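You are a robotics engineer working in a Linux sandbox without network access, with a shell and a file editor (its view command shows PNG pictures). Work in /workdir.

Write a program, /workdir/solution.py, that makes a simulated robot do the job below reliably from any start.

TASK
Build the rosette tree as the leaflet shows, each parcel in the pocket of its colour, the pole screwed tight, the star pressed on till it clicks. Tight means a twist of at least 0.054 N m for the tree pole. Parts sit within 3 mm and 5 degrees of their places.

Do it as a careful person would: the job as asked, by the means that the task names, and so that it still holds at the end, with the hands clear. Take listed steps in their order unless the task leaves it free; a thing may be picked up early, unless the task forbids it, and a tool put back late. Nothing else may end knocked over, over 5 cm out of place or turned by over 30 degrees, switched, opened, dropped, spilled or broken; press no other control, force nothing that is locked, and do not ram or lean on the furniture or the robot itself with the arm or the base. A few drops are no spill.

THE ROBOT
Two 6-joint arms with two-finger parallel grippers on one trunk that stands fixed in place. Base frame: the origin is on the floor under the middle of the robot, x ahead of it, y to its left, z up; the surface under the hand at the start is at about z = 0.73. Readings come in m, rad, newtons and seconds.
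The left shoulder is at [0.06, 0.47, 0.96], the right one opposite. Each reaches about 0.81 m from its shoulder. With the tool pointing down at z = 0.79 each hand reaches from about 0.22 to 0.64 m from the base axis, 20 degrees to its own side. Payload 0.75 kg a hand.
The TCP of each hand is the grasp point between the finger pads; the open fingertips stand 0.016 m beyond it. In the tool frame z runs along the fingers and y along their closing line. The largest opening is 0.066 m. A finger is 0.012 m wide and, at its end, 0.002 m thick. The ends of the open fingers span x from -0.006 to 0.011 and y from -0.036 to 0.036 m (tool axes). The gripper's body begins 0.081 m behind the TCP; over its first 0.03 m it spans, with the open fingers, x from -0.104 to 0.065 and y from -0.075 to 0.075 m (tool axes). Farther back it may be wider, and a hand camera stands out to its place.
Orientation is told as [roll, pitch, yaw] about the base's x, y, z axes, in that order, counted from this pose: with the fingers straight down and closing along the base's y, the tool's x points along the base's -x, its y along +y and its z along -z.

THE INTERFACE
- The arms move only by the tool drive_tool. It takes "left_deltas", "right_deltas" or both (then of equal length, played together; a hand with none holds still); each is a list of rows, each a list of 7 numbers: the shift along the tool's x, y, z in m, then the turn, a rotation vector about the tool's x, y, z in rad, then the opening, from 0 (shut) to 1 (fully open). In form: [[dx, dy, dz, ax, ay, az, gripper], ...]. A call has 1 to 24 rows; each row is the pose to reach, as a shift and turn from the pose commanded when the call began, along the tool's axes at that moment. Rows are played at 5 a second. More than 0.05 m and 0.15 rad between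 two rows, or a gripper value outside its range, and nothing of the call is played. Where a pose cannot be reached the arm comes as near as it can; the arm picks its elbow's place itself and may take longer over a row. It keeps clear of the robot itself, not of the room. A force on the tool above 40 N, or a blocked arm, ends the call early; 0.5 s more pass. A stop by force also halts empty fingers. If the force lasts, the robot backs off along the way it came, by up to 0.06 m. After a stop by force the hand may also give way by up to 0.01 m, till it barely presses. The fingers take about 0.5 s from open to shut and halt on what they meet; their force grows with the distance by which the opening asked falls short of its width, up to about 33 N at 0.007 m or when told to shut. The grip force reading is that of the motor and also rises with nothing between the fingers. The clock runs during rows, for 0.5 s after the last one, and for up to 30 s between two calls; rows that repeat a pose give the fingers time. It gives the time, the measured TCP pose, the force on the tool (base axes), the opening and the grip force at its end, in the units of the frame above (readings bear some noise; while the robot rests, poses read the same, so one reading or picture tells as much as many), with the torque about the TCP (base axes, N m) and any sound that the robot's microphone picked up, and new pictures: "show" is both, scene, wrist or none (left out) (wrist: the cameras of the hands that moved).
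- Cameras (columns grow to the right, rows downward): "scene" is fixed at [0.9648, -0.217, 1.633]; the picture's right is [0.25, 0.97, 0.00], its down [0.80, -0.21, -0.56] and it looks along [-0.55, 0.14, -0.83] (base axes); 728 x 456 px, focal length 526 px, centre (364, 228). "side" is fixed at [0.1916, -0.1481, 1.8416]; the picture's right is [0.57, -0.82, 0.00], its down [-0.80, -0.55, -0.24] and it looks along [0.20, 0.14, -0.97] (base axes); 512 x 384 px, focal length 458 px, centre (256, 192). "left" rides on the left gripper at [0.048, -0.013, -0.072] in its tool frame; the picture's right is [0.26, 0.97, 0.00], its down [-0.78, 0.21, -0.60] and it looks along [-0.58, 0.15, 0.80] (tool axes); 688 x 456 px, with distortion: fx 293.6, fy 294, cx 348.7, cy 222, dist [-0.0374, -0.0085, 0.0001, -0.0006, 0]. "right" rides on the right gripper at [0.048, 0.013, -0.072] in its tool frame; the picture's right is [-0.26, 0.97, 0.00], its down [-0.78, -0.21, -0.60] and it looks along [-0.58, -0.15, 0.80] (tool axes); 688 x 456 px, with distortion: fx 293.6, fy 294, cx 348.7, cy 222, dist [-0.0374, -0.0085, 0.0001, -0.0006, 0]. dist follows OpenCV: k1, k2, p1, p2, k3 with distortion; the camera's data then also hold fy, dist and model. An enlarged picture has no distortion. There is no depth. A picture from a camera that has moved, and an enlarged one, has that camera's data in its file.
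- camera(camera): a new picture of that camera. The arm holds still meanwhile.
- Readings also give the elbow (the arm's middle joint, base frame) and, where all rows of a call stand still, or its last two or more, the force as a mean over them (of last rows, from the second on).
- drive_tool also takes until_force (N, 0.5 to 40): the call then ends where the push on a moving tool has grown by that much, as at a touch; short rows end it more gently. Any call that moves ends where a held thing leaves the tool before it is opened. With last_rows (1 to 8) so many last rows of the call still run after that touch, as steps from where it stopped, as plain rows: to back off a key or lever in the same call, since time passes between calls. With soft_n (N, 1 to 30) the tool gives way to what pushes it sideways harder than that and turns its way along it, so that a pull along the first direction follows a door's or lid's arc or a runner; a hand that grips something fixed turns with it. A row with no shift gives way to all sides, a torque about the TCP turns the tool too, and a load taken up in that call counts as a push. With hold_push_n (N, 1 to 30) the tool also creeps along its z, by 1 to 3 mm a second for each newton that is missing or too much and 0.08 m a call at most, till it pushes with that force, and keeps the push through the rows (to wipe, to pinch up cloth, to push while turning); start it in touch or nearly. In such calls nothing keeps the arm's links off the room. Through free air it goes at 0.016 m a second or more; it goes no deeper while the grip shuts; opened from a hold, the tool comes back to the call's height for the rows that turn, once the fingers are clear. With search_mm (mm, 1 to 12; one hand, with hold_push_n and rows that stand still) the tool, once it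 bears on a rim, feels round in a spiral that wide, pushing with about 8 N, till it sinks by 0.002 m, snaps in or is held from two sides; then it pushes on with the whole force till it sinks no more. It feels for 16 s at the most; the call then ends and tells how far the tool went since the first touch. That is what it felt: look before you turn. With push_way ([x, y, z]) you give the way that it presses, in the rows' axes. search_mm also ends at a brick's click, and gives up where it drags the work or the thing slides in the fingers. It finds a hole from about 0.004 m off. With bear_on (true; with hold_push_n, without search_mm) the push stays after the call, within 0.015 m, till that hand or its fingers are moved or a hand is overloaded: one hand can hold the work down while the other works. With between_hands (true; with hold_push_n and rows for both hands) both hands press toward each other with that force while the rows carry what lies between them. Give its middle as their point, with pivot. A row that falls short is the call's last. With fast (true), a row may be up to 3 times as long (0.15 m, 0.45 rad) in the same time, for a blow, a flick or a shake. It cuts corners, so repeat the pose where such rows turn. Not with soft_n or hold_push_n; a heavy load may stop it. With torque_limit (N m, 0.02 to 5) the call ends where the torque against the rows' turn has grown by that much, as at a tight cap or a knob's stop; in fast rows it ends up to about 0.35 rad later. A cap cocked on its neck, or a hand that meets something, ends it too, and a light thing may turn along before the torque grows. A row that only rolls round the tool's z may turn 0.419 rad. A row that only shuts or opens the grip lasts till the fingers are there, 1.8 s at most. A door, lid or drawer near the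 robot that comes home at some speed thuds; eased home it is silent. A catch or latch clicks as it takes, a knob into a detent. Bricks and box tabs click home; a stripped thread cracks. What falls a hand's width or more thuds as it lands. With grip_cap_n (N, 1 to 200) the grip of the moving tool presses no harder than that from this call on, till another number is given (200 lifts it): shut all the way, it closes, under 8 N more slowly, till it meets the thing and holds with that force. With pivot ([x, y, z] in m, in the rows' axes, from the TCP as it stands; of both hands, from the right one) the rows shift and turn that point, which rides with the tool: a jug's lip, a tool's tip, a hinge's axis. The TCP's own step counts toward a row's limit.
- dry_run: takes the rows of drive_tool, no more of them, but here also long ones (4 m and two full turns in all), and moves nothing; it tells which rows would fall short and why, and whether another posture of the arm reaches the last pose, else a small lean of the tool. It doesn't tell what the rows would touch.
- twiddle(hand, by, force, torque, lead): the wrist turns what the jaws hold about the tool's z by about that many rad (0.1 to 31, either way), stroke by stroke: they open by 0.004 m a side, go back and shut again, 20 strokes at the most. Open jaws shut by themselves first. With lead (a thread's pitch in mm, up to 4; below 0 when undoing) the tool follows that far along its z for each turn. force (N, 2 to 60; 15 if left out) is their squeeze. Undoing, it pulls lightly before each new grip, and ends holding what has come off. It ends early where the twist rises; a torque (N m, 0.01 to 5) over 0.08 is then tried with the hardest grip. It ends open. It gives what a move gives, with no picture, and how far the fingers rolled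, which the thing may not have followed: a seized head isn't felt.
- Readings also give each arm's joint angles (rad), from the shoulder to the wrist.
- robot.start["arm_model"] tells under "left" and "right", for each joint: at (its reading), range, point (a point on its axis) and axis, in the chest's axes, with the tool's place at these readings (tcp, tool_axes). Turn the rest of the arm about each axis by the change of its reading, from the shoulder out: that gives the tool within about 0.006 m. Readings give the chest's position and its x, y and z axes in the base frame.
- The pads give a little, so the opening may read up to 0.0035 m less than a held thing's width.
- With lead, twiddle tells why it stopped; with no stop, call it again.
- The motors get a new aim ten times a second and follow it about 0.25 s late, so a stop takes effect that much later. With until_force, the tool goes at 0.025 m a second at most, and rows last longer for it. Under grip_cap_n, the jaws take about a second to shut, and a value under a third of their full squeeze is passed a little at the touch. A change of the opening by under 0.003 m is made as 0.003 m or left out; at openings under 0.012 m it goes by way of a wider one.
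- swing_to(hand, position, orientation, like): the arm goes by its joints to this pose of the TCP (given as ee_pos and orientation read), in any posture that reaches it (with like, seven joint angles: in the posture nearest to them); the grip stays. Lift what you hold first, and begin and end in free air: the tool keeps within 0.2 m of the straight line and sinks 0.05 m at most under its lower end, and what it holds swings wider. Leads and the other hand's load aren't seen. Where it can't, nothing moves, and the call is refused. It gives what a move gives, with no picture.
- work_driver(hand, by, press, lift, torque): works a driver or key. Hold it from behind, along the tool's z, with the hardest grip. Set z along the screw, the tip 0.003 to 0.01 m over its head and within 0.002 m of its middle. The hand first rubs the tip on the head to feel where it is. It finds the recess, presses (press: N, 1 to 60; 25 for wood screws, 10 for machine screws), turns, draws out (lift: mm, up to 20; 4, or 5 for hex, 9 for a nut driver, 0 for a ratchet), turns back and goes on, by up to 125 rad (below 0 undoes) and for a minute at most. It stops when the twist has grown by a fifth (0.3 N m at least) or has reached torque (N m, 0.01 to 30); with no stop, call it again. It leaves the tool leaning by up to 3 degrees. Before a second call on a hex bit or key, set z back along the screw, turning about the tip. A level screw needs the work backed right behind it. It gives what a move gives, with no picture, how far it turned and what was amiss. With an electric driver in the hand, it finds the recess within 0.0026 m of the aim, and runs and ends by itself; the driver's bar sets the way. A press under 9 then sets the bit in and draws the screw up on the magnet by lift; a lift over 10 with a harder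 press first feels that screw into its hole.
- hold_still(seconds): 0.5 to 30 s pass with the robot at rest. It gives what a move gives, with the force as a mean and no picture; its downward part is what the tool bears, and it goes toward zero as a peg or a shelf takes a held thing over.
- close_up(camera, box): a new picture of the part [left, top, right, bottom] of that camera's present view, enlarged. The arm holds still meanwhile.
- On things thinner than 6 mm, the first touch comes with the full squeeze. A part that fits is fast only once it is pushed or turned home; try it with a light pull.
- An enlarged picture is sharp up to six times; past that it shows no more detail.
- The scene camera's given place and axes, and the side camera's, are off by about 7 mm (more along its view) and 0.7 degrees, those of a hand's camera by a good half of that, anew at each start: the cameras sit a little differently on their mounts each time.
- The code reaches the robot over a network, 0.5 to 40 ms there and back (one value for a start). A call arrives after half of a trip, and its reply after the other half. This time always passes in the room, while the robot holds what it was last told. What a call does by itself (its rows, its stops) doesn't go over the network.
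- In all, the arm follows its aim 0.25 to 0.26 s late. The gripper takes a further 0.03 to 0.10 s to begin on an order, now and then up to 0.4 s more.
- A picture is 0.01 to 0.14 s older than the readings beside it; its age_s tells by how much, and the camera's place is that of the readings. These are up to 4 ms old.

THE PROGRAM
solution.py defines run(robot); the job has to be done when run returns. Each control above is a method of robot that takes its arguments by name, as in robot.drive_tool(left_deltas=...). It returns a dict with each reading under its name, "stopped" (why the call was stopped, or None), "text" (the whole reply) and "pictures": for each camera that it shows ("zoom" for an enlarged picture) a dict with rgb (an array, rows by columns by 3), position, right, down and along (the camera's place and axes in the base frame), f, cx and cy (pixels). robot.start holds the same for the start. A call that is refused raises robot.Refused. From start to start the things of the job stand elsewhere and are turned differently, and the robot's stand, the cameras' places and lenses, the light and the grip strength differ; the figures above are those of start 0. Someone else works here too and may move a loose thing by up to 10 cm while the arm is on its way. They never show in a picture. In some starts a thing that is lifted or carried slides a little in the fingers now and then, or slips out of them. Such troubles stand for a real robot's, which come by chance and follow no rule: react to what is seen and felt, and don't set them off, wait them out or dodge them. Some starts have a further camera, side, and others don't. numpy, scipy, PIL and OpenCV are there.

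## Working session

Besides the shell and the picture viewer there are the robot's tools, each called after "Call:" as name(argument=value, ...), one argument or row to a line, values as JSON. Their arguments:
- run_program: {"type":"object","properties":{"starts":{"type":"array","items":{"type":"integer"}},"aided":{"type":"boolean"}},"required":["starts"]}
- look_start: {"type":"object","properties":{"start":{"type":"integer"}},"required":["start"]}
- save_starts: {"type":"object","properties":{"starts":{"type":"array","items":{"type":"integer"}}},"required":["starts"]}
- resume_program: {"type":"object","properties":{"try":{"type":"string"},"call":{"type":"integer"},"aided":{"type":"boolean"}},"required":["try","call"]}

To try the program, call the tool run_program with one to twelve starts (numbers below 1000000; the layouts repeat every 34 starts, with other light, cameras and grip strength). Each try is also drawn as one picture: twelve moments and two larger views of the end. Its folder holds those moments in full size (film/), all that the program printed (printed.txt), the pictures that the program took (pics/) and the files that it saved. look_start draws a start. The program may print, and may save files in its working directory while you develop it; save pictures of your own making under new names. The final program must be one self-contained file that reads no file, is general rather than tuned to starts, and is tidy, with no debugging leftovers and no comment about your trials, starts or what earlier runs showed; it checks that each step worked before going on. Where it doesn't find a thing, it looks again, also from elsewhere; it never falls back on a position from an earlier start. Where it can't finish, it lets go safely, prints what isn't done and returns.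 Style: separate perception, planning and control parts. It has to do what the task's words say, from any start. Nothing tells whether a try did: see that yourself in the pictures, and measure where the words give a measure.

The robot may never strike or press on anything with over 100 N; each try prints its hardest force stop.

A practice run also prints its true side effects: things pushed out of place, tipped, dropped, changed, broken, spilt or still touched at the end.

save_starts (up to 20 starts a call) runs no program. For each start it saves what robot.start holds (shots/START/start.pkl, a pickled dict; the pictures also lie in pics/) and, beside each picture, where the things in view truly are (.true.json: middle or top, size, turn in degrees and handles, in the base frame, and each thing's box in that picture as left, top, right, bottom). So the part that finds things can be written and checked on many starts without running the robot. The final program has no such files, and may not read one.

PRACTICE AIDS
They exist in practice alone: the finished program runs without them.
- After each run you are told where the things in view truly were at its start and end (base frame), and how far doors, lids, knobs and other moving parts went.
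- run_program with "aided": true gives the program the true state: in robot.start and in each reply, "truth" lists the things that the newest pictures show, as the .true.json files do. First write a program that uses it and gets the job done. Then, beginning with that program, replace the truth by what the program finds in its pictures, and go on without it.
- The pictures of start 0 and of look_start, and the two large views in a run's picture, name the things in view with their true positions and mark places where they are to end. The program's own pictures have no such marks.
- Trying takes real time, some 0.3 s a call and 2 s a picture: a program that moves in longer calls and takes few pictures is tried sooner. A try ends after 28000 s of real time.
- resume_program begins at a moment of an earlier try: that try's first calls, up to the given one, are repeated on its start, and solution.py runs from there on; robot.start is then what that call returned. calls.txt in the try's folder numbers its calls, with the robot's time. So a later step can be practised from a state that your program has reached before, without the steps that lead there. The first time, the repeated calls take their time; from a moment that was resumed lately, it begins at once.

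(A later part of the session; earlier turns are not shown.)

View /workdir/tmp/a.png

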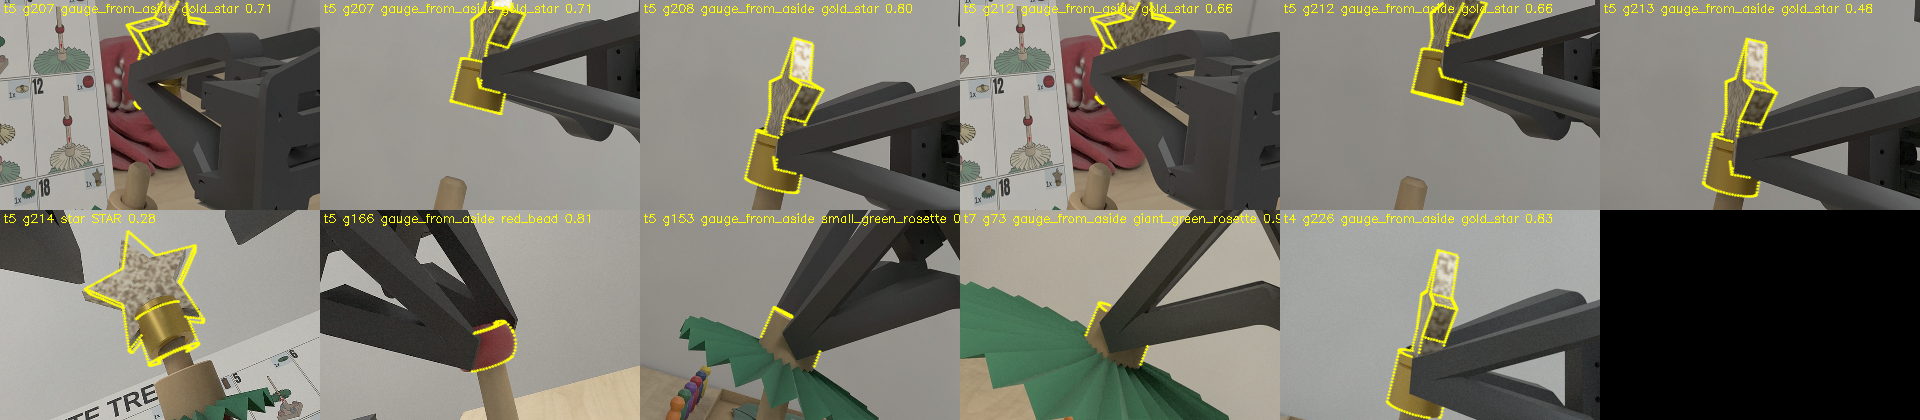

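```bash
cd /workdir && wc -l src/* && cat src/00_header.py src/10_geometry.py src/15_shapes.py
```

```text
    17 src/00_header.py
   147 src/10_geometry.py
   174 src/15_shapes.py
   242 src/20_control.py
   148 src/30_views.py
   134 src/35_fit.py
   105 src/40_map.py
   236 src/42_parts.py
   159 src/45_finder.py
   101 src/47_gauge.py
   120 src/50_plan.py
    65 src/52_sights.py
   177 src/55_choose.py
   167 src/60_crew.py
   392 src/65_build.py
  2384 total
"""Builds the rosette tree: parcels, pole, trunk, rosettes with beads between them, and the star."""

import collections
import contextlib
import copy
import functools
import itertools
import math

import cv2
import numpy as np
from scipy.sparse.csgraph import dijkstra
from scipy.spatial.transform import Rotation

FULL_OPENING, HARDEST_GRIP = 0.066, 200
TABLE, MAT = 0.730, 0.739
SAFE_TWIST = 1.5 * 0.054
# =============================================================================================
# Geometry and kinematics
# =============================================================================================

UP = np.array([0.0, 0.0, 1.0])
TOOL_DOWN = np.diag([-1.0, 1.0, -1.0])


def unit(v):
    return v / np.linalg.norm(v, axis=-1, keepdims=True)


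def wrap(angle, period=2 * np.pi):
    return (angle + period / 2) % period - period / 2


def rot_z(a):
    c, s = math.cos(a), math.sin(a)
    return np.array([[c, -s, 0.0], [s, c, 0.0], [0.0, 0.0, 1.0]])


def rot_y(a):
    c, s = math.cos(a), math.sin(a)
    return np.array([[c, 0.0, s], [0.0, 1.0, 0.0], [-s, 0.0, c]])


def rot_exp(vector):
    return cv2.Rodrigues(np.asarray(vector, float))[0]


def rot_log(matrix):
    return Rotation.from_matrix(matrix).as_rotvec()


def rot_between(a, b):
    """The smallest rotation that takes the unit vector a to b."""
    axis = np.cross(a, b)
    sine = np.linalg.norm(axis)
    return np.eye(3) if sine < 1e-9 else rot_exp(axis / sine * math.atan2(sine, a @ b))


def angle_between(a, b):
    return math.atan2(np.linalg.norm(np.cross(a, b)), a @ b)


def level(heading):
    return np.array([math.cos(heading), math.sin(heading), 0.0])


def tool_axes(heading, lean):
    """Tool axes with a level closing line, the fingers leaning from straight down to `heading`."""
    return rot_z(heading) @ rot_y(-lean) @ TOOL_DOWN


class Pose:
    """A rigid transform with the rotation R and the position p."""

    def __init__(self, R=None, p=(0.0, 0.0, 0.0)):
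        self.R = np.eye(3) if R is None else R
        self.p = np.array(p, float)

    def __matmul__(self, other):
        return Pose(self.R @ other.R, self.R @ other.p + self.p)

    def inverse(self):
        return Pose(self.R.T, -self.R.T @ self.p)

    def apply(self, points):
        return np.asarray(points) @ self.R.T + self.p

    def shifted(self, shift):
        return Pose(self.R, self.p + shift)

    def turned(self, rotation, centre):
        return Pose(rotation @ self.R, rotation @ (self.p - centre) + centre)

    def gap(self, other):
        """Distance and angle to another pose."""
        cosine = (np.sum(self.R * other.R) - 1) / 2
        return np.linalg.norm(self.p - other.p), math.acos(min(1.0, max(-1.0, cosine)))

    def towards(self, other, part):
        turn = rot_exp(part * rot_log(self.R.T @ other.R))
        return Pose(self.R @ turn, self.p + part * (other.p - self.p))


class Linkage:
    """One arm's kinematics. Joints: waist, shoulder, elbow, forearm roll, wrist pitch, roll."""

    JOINTS = [0, 1, 3, 4, 5, 6]

    def __init__(self, model, chest):
        points = np.array(model["point"])[self.JOINTS]
        axes = np.array(model["axis"])[self.JOINTS]
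        forearm, hand = points[4] - points[2], np.array(model["tcp"]) - points[4]
        self.signs = np.sign([axes[0, 2], 1, 1, axes[3] @ forearm, 1, axes[5] @ hand])
        at = self.from_readings(model["at"])
        self.shoulder = points[1] + np.round(chest, 2)
        self.upper = (rot_z(at[0]) @ rot_y(at[1])).T @ (points[2] - points[1]) * [1, 0, 1]
        self.forearm, self.hand = np.linalg.norm(forearm), np.linalg.norm(hand)
        self.limits = np.sort(np.array(model["range"])[self.JOINTS] * self.signs[:, None]) + [0.1, -0.1]
        self.limits[1, 1] += 0.075

    def from_readings(self, angles):
        return np.array(angles)[self.JOINTS] * self.signs

    def to_readings(self, q):
        return np.insert(q * self.signs, 2, 0.0).tolist()

    def within_limits(self, q):
        return bool(((q > self.limits[:, 0]) & (q < self.limits[:, 1])).all())

    def chain(self, q):
        """Elbow, wrist, tool pose and the joints' axes."""
        waist = rot_z(q[0])
        fore = waist @ rot_y(q[1] + q[2])
        rolled = fore @ rot_z(q[3])
        R = rolled @ rot_y(q[4]) @ rot_z(q[5])
        elbow = self.shoulder + waist @ rot_y(q[1]) @ self.upper
        wrist = elbow + self.forearm * fore[:, 2]
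        axes = np.array([UP, waist[:, 1], waist[:, 1], fore[:, 2], rolled[:, 1], R[:, 2]])
        return elbow, wrist, Pose(R, wrist + self.hand * R[:, 2]), axes

    def forward(self, q):
        return self.chain(q)[2]

    def jacobian(self, q):
        elbow, wrist, tool, axes = self.chain(q)
        origins = np.array([self.shoulder, self.shoulder, elbow, wrist, wrist, wrist])
        return np.vstack([np.cross(axes, tool.p - origins).T, axes.T])

    def inverse(self, pose, near=None):
        """Joint angles for a pose, with the wrist posture nearest to `near`; None if too far."""
        x, y, z = pose.p - self.hand * pose.R[:, 2] - self.shoulder
        upper, crook = math.hypot(self.upper[0], self.upper[2]), math.atan2(*self.upper[::2])
        cosine = (x * x + y * y + z * z - upper ** 2 - self.forearm ** 2) / (2 * upper * self.forearm)
        if abs(cosine) >= 1:
            return None
        bend = math.acos(cosine)
        rise = math.atan2(self.forearm * math.sin(bend), upper + self.forearm * cosine)
        arm = [math.atan2(y, x), math.atan2(math.hypot(x, y), z) - rise - crook, bend + crook]
        rest = (rot_z(arm[0]) @ rot_y(arm[1] + arm[2])).T @ pose.R
        roll, pitch = math.atan2(rest[1, 2], rest[0, 2]), math.acos(min(1.0, max(-1.0, rest[2, 2])))
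        if abs(wrap(roll - (0.0 if near is None else near[3]))) > np.pi / 2:
            roll, pitch = wrap(roll + np.pi), -pitch
        last = (rot_z(roll) @ rot_y(pitch)).T @ rest
        return np.array(arm + [roll, pitch, math.atan2(last[1, 0], last[0, 0])])
# =============================================================================================
# The shapes of the parts and of the hand
# =============================================================================================

class Solid:
    """A surface of quadrilaterals that knows which of its edges a camera sees.

    Each loft is a stack of closed rings, listed so that the outside is on the right when one
    walks along the rings' own way (counter-clockwise) with the next ring overhead. It comes with
    one material per band; bands whose material is None only hide other things.
    """

    def __init__(self, *lofts):
        self.lofts, quads, materials, edges, sides = lofts, [], [], [], []
        for rings, bands in lofts:
            count, first = rings.shape[1], len(quads)
            for k, j in itertools.product(range(len(bands)), range(count)):
                here, after = first + k * count + j, (j + 1) % count
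                quads.append([rings[k, j], rings[k, after], rings[k + 1, after], rings[k + 1, j]])
                materials.append(bands[k])
                edges.append([rings[k, after], rings[k + 1, after]])
                sides.append([here, here - j + after])
                if k:
                    edges.append([rings[k, j], rings[k, after]])
                    sides.append([here, here - count])
        self.quads, self.materials = np.array(quads), np.array(materials, object)
        normals = np.cross(self.quads[:, 2] - self.quads[:, 0], self.quads[:, 3] - self.quads[:, 1])
        self.areas, self.normals = np.linalg.norm(normals, axis=1) / 2, unit(normals)
        drawn = np.array([m is not None for m in materials])[np.array(sides)].all(1)
        self.edges, self.sides = np.array(edges)[drawn], np.array(sides)[drawn]
        self.sharp = (self.normals[self.sides[:, 0]] * self.normals[self.sides[:, 1]]).sum(1) < 0.8

    @property
    def middle(self):
        return self.edges.mean((0, 1))

    def joined(self, others):
        """This solid together with others, each given with its pose in this one's frame."""
        return Solid(*self.lofts, *((pose.apply(rings), bands) for other, pose in others for rings, bands in other.lofts))

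    def cloud(self, spacing):
        """Points all over the surface, about `spacing` apart."""
        points = []
        for a, b, c, d in self.quads:
            u, v = (np.linspace(0, 1, int(np.linalg.norm(spans, axis=1).max() / spacing) + 2)[:, None]
                    for spans in ([b - a, c - d], [d - a, c - b]))
            points.append(((a + u * (b - a)) * (1 - v[:, None]) + (d + u * (c - d)) * v[:, None]).reshape(-1, 3))
        points = np.concatenate(points)
        return points[np.unique(np.round(points / spacing / 0.7), axis=0, return_index=True)[1]]

    def facing(self, eye):
        return ((eye - self.quads[:, 0]) * self.normals).sum(1) > 0

    def hides(self, points, eye):
        """Which points lie behind this solid, seen from `eye`."""
        front = self.facing(eye)
        quads, normals, rays = self.quads[front] - eye, self.normals[front], points - eye
        walls = np.cross(np.roll(quads, -1, axis=1), quads)
        within = (rays @ walls.reshape(-1, 3).T).reshape(len(points), len(quads), 4).min(2) >= -1e-14
        return (within & (rays @ normals.T < (quads[:, 0] * normals).sum(1) - 1.5e-4)).any(1)

    def outline(self, eye, spacing):
        """Points and directions along the creases and contours that are seen from `eye`."""
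        front = self.facing(eye)[self.sides].sum(1)
        edges = self.edges[(front == 1) | (self.sharp & (front == 2))]
        spans = edges[:, 1] - edges[:, 0]
        ends = np.cumsum(np.linalg.norm(spans, axis=1))
        places = np.arange(spacing / 2, ends[-1], spacing)
        which = np.searchsorted(ends, places)
        along = unit(spans[which])
        points = edges[which, 1] - along * (ends[which] - places)[:, None]
        seen = ~self.hides(points, eye)
        return points[seen], along[seen]


def ring(xy, z):
    return np.c_[xy, np.full(len(xy), z)]


def lathe(profile, bands, count=24):
    """A loft round the z axis through (radius, height) points in millimetres, from the foot up."""
    angles = np.arange(count) * 2 * np.pi / count
    circle = np.c_[np.cos(angles), np.sin(angles)] * 2 / (1 + math.cos(np.pi / count))
    return np.array([ring(r * circle, z) for r, z in profile]) / 1000, bands


def prism(polygon, profile, bands, centre=(0, 0)):
    """A loft of a polygon through (scale, height) points, in millimetres."""
    return np.array([ring(scale * np.array(polygon) + centre, z) for scale, z in profile]) / 1000, bands


SQUARE = [(0.5, -0.5), (0.5, 0.5), (-0.5, 0.5), (-0.5, -0.5)]
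CROSS = [rot_z(k * np.pi / 2)[:2, :2] @ corner for k in range(4) for corner in [(13.1, -2.05), (13.1, 2.05), (2.05, 2.05)]]
BORE = [(6.5, 0), (5.55, -0.95)]
POCKETS = [(colour, np.array([0.036 * x, 0.036 * y, -0.008]))
           for colour, x, y in [("blue", 1, 1), ("blue", -1, -1), ("red", 1, -1), ("red", -1, 1)]]
BASE_HEIGHT, POCKET_DEPTH, POLE_LENGTH, STUD_LENGTH = 0.022, 0.008, 0.230, 0.0065

# Each part's frame lies in the middle of its top; the star's at the mouth of its socket.
BEAD = Solid(lathe([(5.55, -9.05), (6.5, -10), (8.8, -10), (10.1, -8.5), (10.8, -6.7), (11, -5), (10.8, -3.3),
                    (10.1, -1.5), (8.8, 0)] + BORE + [(5.55, -9.05)], ["bore"] + ["red"] * 8 + ["bore"] * 2))
TRUNK = Solid(lathe([(0, -50), (13, -50), (13, -0.2), (12.8, 0)] + BORE + [(5.55, -49)], ["brown"] * 4 + ["bore"] * 2))
CUP = Solid(lathe([(0, -32), (14, -32), (14, 0), (6.3, 0), (6.3, -20)], ["wood"] * 3 + ["bore"]))
POLE = Solid(lathe([(0, -236.5), (3, -236.5), (3, -230), (5, -230), (5, -1.8), (3.2, 0), (0, 0)],
                   ["steel"] * 2 + ["wood"] * 4))
POLE_TOP = Solid(lathe([(5, -30), (5, -1.8), (3.2, 0), (0, 0)], ["wood"] * 3))
POLE_FOOT = Solid(lathe([(0, -6.5), (3, -6.5), (3, 0), (5, 0), (5, 60)], ["steel"] * 2 + ["wood"] * 2))
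POLE_HEEL = Solid(lathe([(0, 0), (5, 0), (5, 5)], ["wood"] * 2))
PARCEL = Solid(prism(SQUARE, [(0, -24), (23, -24), (26, -22.45), (26, 0), (0, 0)], ["paper"] * 4),
               prism(CROSS, [(1, -21.5), (1, 0.2), (0, 0.2)], ["ribbon"] * 2))
POST = Solid(lathe([(0, -9), (4, -9), (4, 0), (0, 0)], ["wood"] * 3))
LEAFLET = Solid(prism([(0, -215), (4, -215), (4, 215), (0, 215)], [(1, 0), (1, 330), (0.9, 331)], ["paper"] * 2))


def base_solid(size=120, pocket=27, hole=3.5):
    lofts = [prism(SQUARE, [(size, -8), (size, 0), (size - 1, 0)], ["brown"] * 2),
             lathe([(8, 0), (hole, 0), (hole, -8)], ["brown", "bore"])]
    for colour, floor in POCKETS:
        rings, bands = prism(SQUARE, [(size / 2, 0), (pocket, 0), (pocket, -8), (0, -8)],
                             ["brown", "brown", colour], 1000 * floor[:2])
        rings[0, :, :2] += np.sign(floor[:2]) * size / 4000 - floor[:2]
        lofts.append((rings, bands))
    return Solid(*lofts)


BASE = base_solid()


def rosette_solid(radius, foot, squash=1.0, pleats=None):
    """The hub, which a grip squashes along y, in the hull of the pleats, of which only the contour can count."""
    hull = [(0, -15), (radius, -foot), (radius, 0.1 - foot), (radius, 5.3 - foot), (radius - 0.1, 5.4 - foot), (11.1, -11.7)]
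    rings, bands = lathe(hull + [(11, -11.6), (11, 0)] + BORE + [(5.55, -14)],
                         [None, None, pleats, None, pleats, None, "wood", "wood", "bore", "bore"])
    rings[5:, :, 1] *= squash
    return Solid((rings, bands))


def star_solid():
    angles = np.pi / 2 + np.arange(10) * np.pi / 5
    points = np.c_[np.cos(angles), np.sin(angles)] * np.tile([25, 12.3], 5)[:, None]
    rings, bands = prism(points, [(0, -4), (1, -4), (1, 4), (0, 4)], ["glitter"] * 3, (0, 27))
    socket = lathe([(5.3, 10), (5.3, 1), (6.3, 0), (9.7, 0), (9.7, 16), (0, 16)], ["bore"] * 2 + ["gold"] * 3)
    return Solid((rings[..., [2, 0, 1]], bands), socket)


STAR = star_solid()


PADS = np.array([0.004, 0.0, 0.012])


@functools.lru_cache(64)
def fingers(width):
    """Both fingers at an opening, in the tool's frame."""
    sections = [(-72, -20, 20, 7.5, 29), (-52, -29, 28, 6.8, 28), (-34, -22.5, 17, 5.0, 25), (16.3, -1.6, 8.3, 0, 1.6)]
    rings = np.array([ring([(x1, y0), (x1, y1), (x0, y1), (x0, y0)], z) for z, x0, x1, y0, y1 in sections])
    rings = np.r_[rings, rings[-1:] * 0 + rings[-1].mean(0)] / 1000 + [0, width / 2, 0]
    return Solid(*[(side + [0, 0.001, 0], [None] * 4) for side in (rings, rings[:, ::-1] * [1, -1, 1])])


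def slab(outline, y0, y1):
    """A part of the hand: an outline in the tool's x and z, drawn out along y."""
    rings, bands = prism(outline, [(0, y0), (1, y0), (1, y1), (0, y1)], [None] * 3, np.zeros(2))
    rings[[0, -1], :, :2] = rings[1, :, :2].mean(0)
    return rings[..., [0, 2, 1]], bands


def hand_body(side):
    """The fingers' rail, the motor and wrist, the hand's camera, and the bracket opposite."""
    camera = 13 if side == "right" else -13
    return Solid(slab([(-35, -72), (30, -72), (30, -102), (-35, -102)], -75, 75),
                 slab([(-35, -102), (35, -102), (35, -225), (-35, -225)], -40, 40),
                 slab([(43, -71), (65, -71), (65, -93), (30, -105), (30, -90)], camera - 14, camera + 14),
                 slab([(-35, -95), (-95, -88), (-104, -93), (-113, -115), (-80, -135), (-35, -125)], -35, 35))
```

```bash
cd /workdir && cat src/65_build.py
```

```text
# =============================================================================================
# Control: building the tree
# =============================================================================================

class Builder(Crew):
    """Puts the parts in their places.

    attempts:   how often the held part may still be brought to its seat before it is taken anew
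    brought:    the part that was last brought to its seat and is not yet known to be there
    unfastened: the pole or the star that is set on but not yet fast, with its run
    rescues:    how many parts may still be shifted ahead of time
    """

    SETBACKS, STEPS, ATTEMPTS = 16, 240, 5

    def __init__(self, robot):
        super().__init__(robot)
        self.attempts, self.brought, self.unfastened, self.rescues = 0, None, None, 4

    # ----- checks

    def check_base(self, view, screens):
        scene = self.scene
        fit = gauge(BASE, [view], scene.base, [0.002] * 3 + [0.004, 0.004, 0.02], 0.007, scene.others(None) + screens)
        if fit.support < 0.35:
            raise Trouble("the base is not where it was seen")
        scene.move_base(fit.pose)

    def check_seated(self, part, views, seat):
        """Counts a part as placed if pictures show it in its seat."""
        part.pose, part.spread = seat, [0.002, 0.002, 0.002, 0.05, 0.05, 0.1]
        self.check_lying(part, views, 0.006)
        tilted = part.kind == "parcel" and angle_between(part.pose.R[:, 2], seat.R[:, 2]) > 0.08
        if tilted or abs(part.pose.p[2] - seat.p[2]) > (0.004 if part.kind == "parcel" else 0.0065):
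            part.pose = part.pose if part.kind == "parcel" else None
            raise Trouble(f"the {part.name} does not sit in its place")
        part.pose, part.placed, self.brought = Pose(seat.R, self.scene.seat(part).p), True, None

    def inspect(self, solid, pose, radius, screens):
        """Close pictures of a solid from two sides, by whichever arm can take them."""
        middle = pose.apply(solid.middle)
        for arm in self.arms.values():
            with contextlib.suppress(Trouble):
                self.park(self.planner.other(arm))
                arm.grip(FULL_OPENING)
                stops = vantages(arm, self.planner.room(arm), poses_facing(arm, middle), None, [(solid, pose)], screens)
                return self.watch(arm, stops, middle, radius)
        raise Trouble("no arm finds a place to look from")

    def post_watcher(self, run, tools, targets, screens=()):
        """The two postures, the lower one last, in which the free hand sees some targets and is clear of a run."""
        watcher = self.planner.other(run.arm)
        watcher.grip(FULL_OPENING)
        room = self.planner.room(watcher, [shape for q in run.joints for shape in arm_blocks(run.arm, q)])
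        stops = vantages(watcher, room, tools, None, targets, [*self.scene.others(self.scene.pole), *run.arm.hand, *screens])
        return sorted(stops, key=lambda q: -watcher.links.forward(q).p[2])

    def adopt(self, arm, seen):
        """Takes over the held part's tilt as the other hand saw it; gives the shift from that hand's world into this one's."""
        held = arm.pose @ arm.hold
        held = held.turned(seen.R @ held.R.T, arm.pose.apply(PADS))
        arm.hold = arm.pose.inverse() @ held
        return held.apply(arm.part.tip) - seen.apply(arm.part.tip)

    # ----- the parcels

    def seat_parcel(self, arm, run):
        """Measures the parcel against its pocket and lowers it in."""
        scene, part = self.scene, arm.part
        pocket = scene.base.inverse() @ run.poses[3] @ arm.hold

        def tool(height):
            return scene.base @ pocket.shifted((POCKET_DEPTH + height) * UP) @ arm.hold.inverse()

        def check_upright():
            if angle_between((arm.pose @ arm.hold).R[:, 2], UP) > 0.1:
                raise Trouble(f"the {part.name} has tipped in the hand")

        self.travel(arm, run.joints[0])
        self.check_held(arm)
        check_upright()
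        arm.line(tool(0.007), pace=0.6)
        self.check_base(self.check_held(arm, 0.045), [(part.solid, arm.pose @ arm.hold)])
        tip = arm.hold.apply(part.tip)
        arm.home_in(tool(0.002), tip)
        for height in (-0.0005, -0.003, -0.006):
            arm.nudge(tool(height), tip, free=False)
        self.check_held(arm)
        if (scene.base.inverse() @ arm.pose @ arm.hold).apply(part.tip)[2] > -0.0035:
            raise Trouble(f"the {part.name} does not go into its pocket")
        view = self.let_go(arm, run.opening, run.poses[-1].p - run.poses[-2].p)
        self.check_seated(part, [view], scene.base @ pocket)

    # ----- the pole

    def watch_foot(self, run):
        """Has the free hand look at the pole's foot from two sides and stay there; gives the pictures."""
        base, watcher = self.scene.base, self.planner.other(run.arm)
        stops = self.post_watcher(run, poses_facing(watcher, base.p + 0.01 * UP), [(POLE_HEEL, base)])
        return self.watch(watcher, stops, base.p + 0.02 * UP, 0.05)

    def check_hanging_pole(self, arm, run):
        """Has the free hand measure the held pole against the base; gives the place of its foot in the base's frame."""
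        scene, foot = self.scene, Pose(None, -POLE_LENGTH * UP)
        arm.relax()
        held = arm.pose @ arm.hold
        views = [anchored(view, BASE, scene.base, 0.015, [*scene.others(None), (POLE, held)]) for view in self.watch_foot(run)]
        screens = [*scene.others(None), (BASE, scene.base)]
        fit = gauge_crosswise(POLE_FOOT, views, held @ foot, [0.004] * 3 + [0.05, 0.05, 0.001], 0.012, screens)
        if fit.support < 0.5:
            raise Trouble("the pole's foot is not in sight")
        shift = self.adopt(arm, fit.pose @ foot.inverse())
        arm.hold = arm.pose.inverse() @ (arm.pose @ arm.hold).shifted(-shift[2] * UP)
        scene.move_base(scene.base.shifted(shift * [1, 1, 0]))
        return (scene.base.inverse() @ arm.pose @ arm.hold @ foot).p

    def pole_gap(self, watcher):
        """How high the foot of the pole stands over the base."""
        scene = self.scene
        view = anchored(watcher.look(scene.base.p + 0.02 * UP, 0.05), BASE, scene.base, 0.015, scene.others(None))
        return gauge_gap(view, scene.base, scene.others(scene.pole) + view.screens)

    def seat_pole(self, arm, run):
        """Sets the pole's stud into the base while the other hand watches, and screws it tight."""
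        scene, pole = self.scene, arm.part
        upright = scene.base.inverse() @ run.poses[1] @ arm.hold

        def tool(gap):
            return scene.base @ upright.shifted(gap * UP) @ arm.hold.inverse()

        self.travel(arm, run.joints[0])
        with contextlib.suppress(Askew):
            self.check_held(arm)
        arm.line(tool(STUD_LENGTH + 0.012), pace=0.6)
        self.check_hanging_pole(arm, run)
        tip = arm.hold.apply(pole.tip)
        arm.line(tool(STUD_LENGTH + 0.007), pace=0.6)
        arm.home_in(tool(STUD_LENGTH + 0.002), tip, tolerance=0.0005)
        for depth in (0.0005, 0.0025, 0.0045):
            arm.nudge(tool(STUD_LENGTH - depth), tip, free=False)
        x, y, gap = self.check_hanging_pole(arm, run)
        if gap > STUD_LENGTH - 0.002 or math.hypot(x, y) > 0.002:
            raise Trouble("the pole's stud does not go into the base")
        run.poses[1] = tool(0)
        pole.pose, arm.part, self.unfastened = scene.seat(pole), None, (pole, run)
        self.screw(arm, run)

    def screw(self, arm, run):
        """Turns the pole stroke by stroke until it is down and twice resists well over the twist that is asked."""
        scene, pole = self.scene, self.scene.pole
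        angle = (len(run.poses) - 2) * 2 * np.pi / pole.turns
        grasp, gap, turned_when_down, resisted = scene.base.inverse() @ run.poses[1], np.inf, 0.0, 0

        def turn(goal, sink=0.0, **options):
            """Takes the hand round the pole, to an angle from where the strokes begin."""
            start = arm.pose
            by = goal - rot_log(start.R @ (scene.base @ grasp).R.T)[2]
            shares = np.linspace(0, 1, int(abs(by) / 0.12) + 2)[1:]
            arm.through([start.turned(rot_z(by * share), scene.base.p).shifted(-UP * sink * share) for share in shares], **options)

        for _ in range(int(50 / angle)):
            if arm.opening:
                arm.home_in(scene.base @ grasp, lead=0 * UP, tolerance=0.001)
                arm.grip(0, rows=5, grip_cap_n=pole.squeeze if gap > 0.0015 else HARDEST_GRIP)
            if arm.width < 0.003:
                pole.pose = self.unfastened = None
                raise Missing("the pole does not stand in the base")
            try:
                turn(-angle, 0.001, torque_limit=SAFE_TWIST)
                resisted = 0
            except Resisted:
                resisted += 1
            arm.relax()
            arm.grip(run.opening)
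            gap = self.pole_gap(self.planner.other(arm))
            turned_when_down += angle * (gap < 0.0006)
            if gap < 0.0006 and (resisted >= 2 or turned_when_down > 10):
                pole.placed, self.unfastened = True, None
                return arm.line(backed_off(arm.pose), pace=0.6)
            turn(0)
        raise Trouble("the pole does not come tight")

    # ----- what goes onto the pole

    def gauge_from_aside(self, arm, views):
        """The pose of the held part in pictures of the other hand."""
        part = arm.part
        fit = gauge_shown(part, views, arm.pose @ arm.hold, arm.hand, self.scene.others(part))
        if fit.support < 0.9 * part.sure:
            raise Askew(f"the {part.name} does not sit well in the hand")
        return fit.pose

    def thread(self, arm, run):
        """Sets the held part on the pole's top while the other hand watches, and guides it down to its seat."""
        scene, part, top, watcher = self.scene, arm.part, self.scene.pole.pose, self.planner.other(arm)
        axes = (run.poses[3] @ arm.hold).R
        arm.sounds.clear()

        def tool(depth):
            return Pose(axes, top.apply(-depth * UP - part.tip)) @ arm.hold.inverse()

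        def check_upright(pose):
            if angle_between(pose.R[:, 2], top.R[:, 2]) > 0.16:
                raise Trouble(f"the {part.name} has tipped in the hand")

        self.travel(arm, arm.links.inverse(tool(-0.028), run.joints[0]))
        with contextlib.suppress(Askew):
            self.check_held(arm)
        held = arm.pose @ arm.hold
        frame = top.p + (part.solid.quads[..., 2].max() - part.tip[2]) / 2 * UP, 0.035 + part.height / 2
        tools = poses_facing(watcher, held.apply(part.tip), (1.1, 1.22, 1.34))
        stops = self.post_watcher(run, tools, [(POLE_TOP, top), (part.solid, held)], [(part.solid, held)])
        views = [anchored(view, POLE_TOP, top, 0.01, [*scene.others(scene.pole), (part.solid, held)])
                 for view in self.watch(watcher, stops, *frame)]
        shift = self.adopt(arm, self.gauge_from_aside(arm, views))
        check_upright(arm.pose @ arm.hold)

        top, tip = top.shifted(shift), arm.hold.apply(part.tip)
        arm.line(tool(-0.009), pace=0.6)
        arm.home_in(tool(-0.002), tip)
        for depth in (0.0005, 0.003, 0.006):
            arm.nudge(tool(depth), tip, free=False)
        arm.relax()
        view = watcher.look(*frame)
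        seen = self.gauge_from_aside(arm, [view.moved(views[-1].pose.shifted(shift) @ view.pose.inverse())])
        self.adopt(arm, seen)
        check_upright(seen)
        x, y, z = top.inverse().apply(seen.apply(part.tip))
        if z > -0.003 or math.hypot(x, y) > 0.004:
            raise Trouble(f"the {part.name} does not go onto the pole")

        seat = Pose(axes, scene.seat(part).p + shift)
        arm.line(tool(top.p[2] - seat.apply(part.tip)[2] - 0.0025), pace=0.5)
        view = self.let_go(arm, run.opening, run.poses[-1].p - run.poses[-2].p)
        if part.kind != "star":
            return self.check_seated(part, [view], seat)
        part.pose, self.unfastened = seat, (part, run)
        self.park(watcher)
        self.press_star(arm, part)

    def check_star(self, arm, star):
        """Measures the star on the pole from where the hand stands."""
        view = arm.look(star.pose.p + 0.02 * UP, star.sight)
        fit = gauge(STAR, [view], star.pose, [0.001, 0.001, 0.003, 0.05, 0.05, 0.1], 0.005, self.scene.others(star))
        star.pose = fit.pose if fit.support > 0.4 else None
        if not star.pose:
            self.unfastened = None
            raise Missing("the star is not on the pole")

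    def press_star(self, arm, star):
        """Bears on the star's shoulders, harder and harder, until it clicks."""
        def clicked():
            return any("snap" in sound or "click" in sound for sound in arm.sounds)

        start = arm.pose
        self.check_star(arm, star)
        pads = [0.0105 * np.sign(-start.R[2, 0]), 0.001, 0.004]
        tool = Pose(start.R, star.pose.apply(0.0365 * UP) - start.R @ pads)
        arm.line(start.shifted(0.04 * UP), pace=0.6)
        arm.grip(0.022)
        arm.line(tool.shifted(0.02 * UP), pace=0.6)
        arm.home_in(tool.shifted(0.002 * UP), lead=0.006 * UP)
        arm.nudge(tool.shifted(-0.001 * UP), free=False)
        rest = arm.motor
        for force in range(2, 42, 2):
            if clicked() or arm.force[2] > 34:
                break
            arm.press(rest, force)
        arm.relax()
        arm.line(arm.pose.shifted(0.025 * UP), pace=0.6)
        arm.line(backed_off(arm.pose), pace=0.6)
        arm.grip(FULL_OPENING)
        arm.line(start, pace=0.6)
        self.check_star(arm, star)
        if not clicked():
            raise Trouble("the star has not clicked")
        star.placed, self.unfastened = True, None

    # ----- the job

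    def run_errand(self, errand):
        self.attempts = 0
        self.take(errand.part, errand.take)
        if errand.spot:
            return self.put_down(self.holder, errand.spot)
        self.attempts = self.ATTEMPTS * (2 if errand.part.kind == "pole" else 1)

    def deliver(self, arm):
        """Brings the held part to its seat."""
        part, self.attempts = arm.part, self.attempts - 1
        self.park(self.planner.other(arm))
        run = self.planner.put(arm, part, self.taken.grasp.firm, arm.hold)
        if not run:
            self.attempts = 0
            raise Trouble(f"the {part.name} cannot be brought on as it is held")
        self.brought = part
        {"parcel": self.seat_parcel, "pole": self.seat_pole}.get(part.kind, self.thread)(arm, run)

    def fasten(self, part, run):
        """Goes back to the pole or the star that is not fast yet."""
        arm = run.arm
        self.park(self.planner.other(arm))
        arm.grip(run.opening)
        tool = backed_off(run.poses[1]) if part.kind == "pole" else run.poses[-1]
        self.travel(arm, arm.links.inverse(tool, run.joints[1]))
        if part.kind == "star":
            return self.press_star(arm, part)
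        self.watch_foot(run)
        arm.line(run.poses[1], pace=0.6)
        self.screw(arm, run)

    def seek_in_seat(self):
        """Looks whether the part that was last brought has got to its seat after all."""
        part = self.brought
        if part and not part.pose and part.kind not in ("pole", "star"):
            with contextlib.suppress(Trouble):
                seat = self.scene.seat(part)
                self.check_seated(part, self.inspect(part.solid, seat, part.sight + 0.01, self.scene.others(part)), seat)

    def recover(self):
        """Gets the hands clear, and free unless they may try again; then seeks what is not known to be somewhere."""
        scene = self.scene
        for arm in self.arms.values():
            self.get_clear(arm)
        if self.holder and self.attempts:
            return
        if self.holder:
            self.brought = None
            self.put_down(self.holder)
        self.seek_in_seat()
        if not all(part.pose for part in scene.parts):
            self.survey([part for part in scene.loose() if not self.unfastened or part is not self.unfastened[0]])
            self.rescues = max(self.rescues, 1)

    def step(self):
        """Does the next thing that has to be done."""
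        scene = self.scene
        if not scene.base:
            self.first_survey()
            if not all(part.pose for part in scene.parts):
                raise Missing("not all parts have been found")
        elif self.unfastened:
            self.fasten(*self.unfastened)
        elif self.holder:
            self.deliver(self.holder)
        elif self.rescues:
            errand = self.planner.rescue()
            self.rescues = self.rescues - 1 if errand else 0
            if errand:
                self.run_errand(errand)
        elif errand := self.planner.next_errand():
            self.run_errand(errand)
        else:
            for part in scene.due():
                part.pose = None
            raise Missing(f"there is no way to bring the {part.name}")

    def build(self):
        """Works until all is placed or one part has met too many setbacks; gives the last trouble, if any is left."""
        trouble, setbacks = None, collections.Counter()
        for _ in range(self.STEPS):
            left = len(self.scene.loose())
            if not left or setbacks[left] > self.SETBACKS:
                break
            try:
                if trouble and self.scene.base:
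                    self.recover()
                else:
                    self.step()
                trouble = None
            except Trouble as new:
                trouble = new
                setbacks[left] += 1
        return trouble

    def finish(self):
        """Lays down what is still held and takes both hands away."""
        for arm in self.arms.values() if self.scene.base else ():
            with contextlib.suppress(Trouble):
                self.get_clear(arm)
                if arm.part:
                    self.put_down(arm)
            with contextlib.suppress(Trouble):
                self.park(arm)


def run(robot):
    builder = Builder(robot)
    trouble = builder.build()
    builder.finish()
    left = [part.name for part in builder.scene.loose()]
    print(f"Not done ({trouble}); not in place: {', '.join(left)}" if left else "The tree is built.")
```

```bash
cd /workdir && cat src/60_crew.py
```

```text
# =============================================================================================
# Control: getting about, looking, taking and letting go
# =============================================================================================

class Crew:
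    """Both arms in the scene. `taken` is the run by which the last part was picked up."""

    def __init__(self, robot):
        self.arms = {side: Arm(robot, side) for side in ("left", "right")}
        self.scene = Scene()
        self.planner = Planner(self.scene, list(self.arms.values()))
        self.casts, self.surveys, self.taken = {}, 0, None

    @property
    def holder(self):
        return next((arm for arm in self.arms.values() if arm.part), None)

    def travel(self, arm, goal):
        """Swings to some joint angles by a free route."""
        if goal is None:
            raise Trouble(f"a pose is out of the {arm.side} arm's reach")
        for stop in route(Figure(arm, arm.width, loaded=True), self.planner.room(arm), arm.q, goal):
            start = arm.q
            count = int(np.abs((stop - start) * [1, 1, 1, 0.5, 0.5, 0.3]).max()) + 1
            for k in range(1, count + 1):
                arm.swing(start + (stop - start) * k / count)

    def park(self, arm):
        parked = posture(arm, *PARKED)
        if np.abs(arm.q - parked).max() > 0.1:
            self.travel(arm, parked)

    def watch(self, arm, stops, point, radius):
        """Close pictures of a place from each of some postures."""
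        views = []
        for q in stops:
            self.travel(arm, q)
            views.append(arm.look(point, radius))
        return views

    # ----- surveys

    def first_survey(self):
        """Looks the table over, calibrates the arms from the pictures and finds everything."""
        scene, views = self.scene, []
        self.surveys += 1
        for arm in self.arms.values():
            arm.swing(posture(arm, *PARKED))
        for arm in self.arms.values():
            for q in survey_postures(arm, self.surveys - 1):
                arm.swing(q)
                views.append(arm.look())
            arm.swing(posture(arm, *PARKED))
        scene.leaflet = find_leaflet(calibrate(self.arms, views))
        self.casts = {side: colour_cast([view for view in views if view.side == side]) for side in self.arms}
        finder = Finder(scene, views, self.casts, scene.screens())
        scene.mat, scene.base = finder.find_mat(), finder.find_base()
        finder.find_parts(scene.parts)
        scene.posts = finder.find_posts()

    def survey(self, parts):
        """Looks the table over again for some parts."""
        views = []
        self.surveys += 1
        for arm in self.arms.values():
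            self.park(arm)
        for arm in self.arms.values():
            arm.grip(FULL_OPENING)
            for q in survey_postures(arm, self.surveys - 1):
                if self.planner.room(arm).clearance(Figure(arm, arm.width).at(q)) > 0.02:
                    self.travel(arm, q)
                    views.append(arm.look())
            self.park(arm)
        Finder(self.scene, views, self.casts, self.scene.screens()).find_parts(parts)

    # ----- taking and letting go

    def check_lying(self, part, views, reach):
        """Brings a lying part's pose up to date from close pictures."""
        screens = [*self.scene.others(part), (BASE, self.scene.base)]
        fit = gauge_lying(part, views, self.scene.rival_poses(part), reach, screens)
        if fit.support < part.sure:
            self.scene.refuted.append(part.centre[:2])
            part.pose = None
            raise Missing(f"the {part.name} is not where it was seen")
        part.pose, part.spread = min(part.alike(fit.pose), key=lambda pose: pose.gap(part.pose)[1]), fit.spread

    def check_held(self, arm, radius=0.02):
        """Brings the held part's pose in the hand up to date; gives the picture."""
        part = arm.part
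        view = arm.look(arm.pose.apply(PADS), max(radius, part.sight))
        fit = gauge_held(part, view, arm.pose @ arm.hold, self.scene.others(part))
        if fit.support < 0.9 * part.sure:
            raise Askew(f"the {part.name} does not sit well in the hand")
        arm.hold = arm.pose.inverse() @ fit.pose
        return view

    def take(self, part, run):
        """Picks a part up, looking at it closely on the way."""
        arm, grasp, way_in = run.arm, run.grasp.pose, run.poses[0].p - run.poses[-1].p
        part.pose = planned = run.poses[-1] @ grasp.inverse()

        def confirm(views, reach, slack):
            self.check_lying(part, views, reach)
            shift, turn = planned.gap(part.pose)
            if shift > slack or turn > 0.25:
                raise Trouble(f"the {part.name} has shifted")

        self.park(self.planner.other(arm))
        arm.grip(run.opening)
        tools = poses_around(run.poses[0], (0, 20, 40), (-35, 0, 35), (-20, 0, 20))
        targets, seen_at = [(part.solid, planned)], run.poses[-1].apply(PADS)
        stops = vantages(arm, self.planner.room(arm), tools, run.joints[0], targets, self.scene.others(part), run.poses[-1])
        views = self.watch(arm, stops, seen_at, part.sight + 0.015)
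        confirm(views, 0.01, 0.008)
        self.travel(arm, arm.links.inverse((part.pose @ grasp).shifted(way_in), arm.q))
        arm.line((part.pose @ grasp).shifted(way_in / 5), pace=0.6)
        arm.nudge((part.pose @ grasp).shifted(way_in / 10))
        confirm(views + [arm.look(seen_at, part.sight + 0.004)], 0.004, 0.012)
        arm.home_in(part.pose @ grasp, lead=way_in / 20, tolerance=0.001)
        arm.relax()
        miss = arm.pose.inverse() @ part.pose @ grasp
        self.taken = run._replace(poses=[(part.pose @ grasp).shifted(way_in), part.pose @ grasp])
        arm.grip(run.grasp.width + 0.006, rows=2)
        arm.grip(0, rows=7, grip_cap_n=part.squeeze)
        arm.part, arm.hold, part.pose = part, Pose(miss.R, miss.p * [1, 0, 1]) @ run.grasp.firm.pose.inverse(), None
        arm.line(arm.pose.shifted(UP * HOVER), pace=0.6)

    def let_go(self, arm, opening, way_out):
        """Opens the fingers and draws them off; gives a close picture of the part left behind."""
        part, seen_at = arm.part, arm.pose.apply(PADS)
        arm.relax()
        part.pose, arm.part = arm.pose @ arm.hold, None
        arm.grip(opening, rows=4)
        arm.line(arm.pose.shifted(way_out), pace=0.6)
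        return arm.look(seen_at, part.sight + 0.01)

    def put_down(self, arm, spot=None):
        """Lays the held part on a spot, or on free mat, or else where it came from, however it has slid in the fingers."""
        part = arm.part
        spots = [spot] if spot else itertools.islice(self.planner.spots(part), 40 * (part.kind != "pole"))
        run = cheapest(self.planner.take(arm, part, self.taken.grasp.firm, spot) for spot in spots) or self.taken
        tool = run.poses[-1]
        lying, points = tool @ run.grasp.firm.pose.inverse(), part.solid.quads.reshape(-1, 3)
        self.travel(arm, arm.links.inverse(tool.shifted(HOVER * UP), run.joints[-1]))
        with contextlib.suppress(Askew):
            self.check_held(arm)
        foot, meant = (tool @ arm.hold).apply(points), lying.apply(points)
        tool = tool.shifted(np.r_[(lying.apply(part.tip) - (tool @ arm.hold).apply(part.tip))[:2], meant[:, 2].min() - foot[:, 2].min()])
        arm.line(tool.shifted(0.01 * UP), pace=0.6)
        arm.home_in(tool.shifted(0.001 * UP), tolerance=0.0015)
        view = self.let_go(arm, run.opening, run.poses[0].p - run.poses[-1].p)
        part.pose, part.spread = lying, [0.006, 0.006, 0.003, part.wobble, part.wobble, 0.3]
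        self.check_lying(part, [view], 0.01)

    def get_clear(self, arm):
        """Draws a hand back from whatever it is close to. What is well on the pole is let go."""
        part, pole = arm.part, self.scene.pole
        if part and pole.placed:
            x, y, z = pole.pose.inverse().apply((arm.pose @ arm.hold).apply(part.tip))
            if z < -0.018 and math.hypot(x, y) < 0.01:
                arm.part = None
        if self.planner.room(arm).clearance(Figure(arm, arm.width, loaded=True).at(arm.q)) < 0.01:
            if arm.opening == 0 and not arm.part:
                arm.grip(min(arm.width + WIDE_GAP, FULL_OPENING))
            with contextlib.suppress(Trouble):
                arm.line(arm.pose.shifted(0.03 * UP) if arm.part else backed_off(arm.pose), pace=0.5)
```

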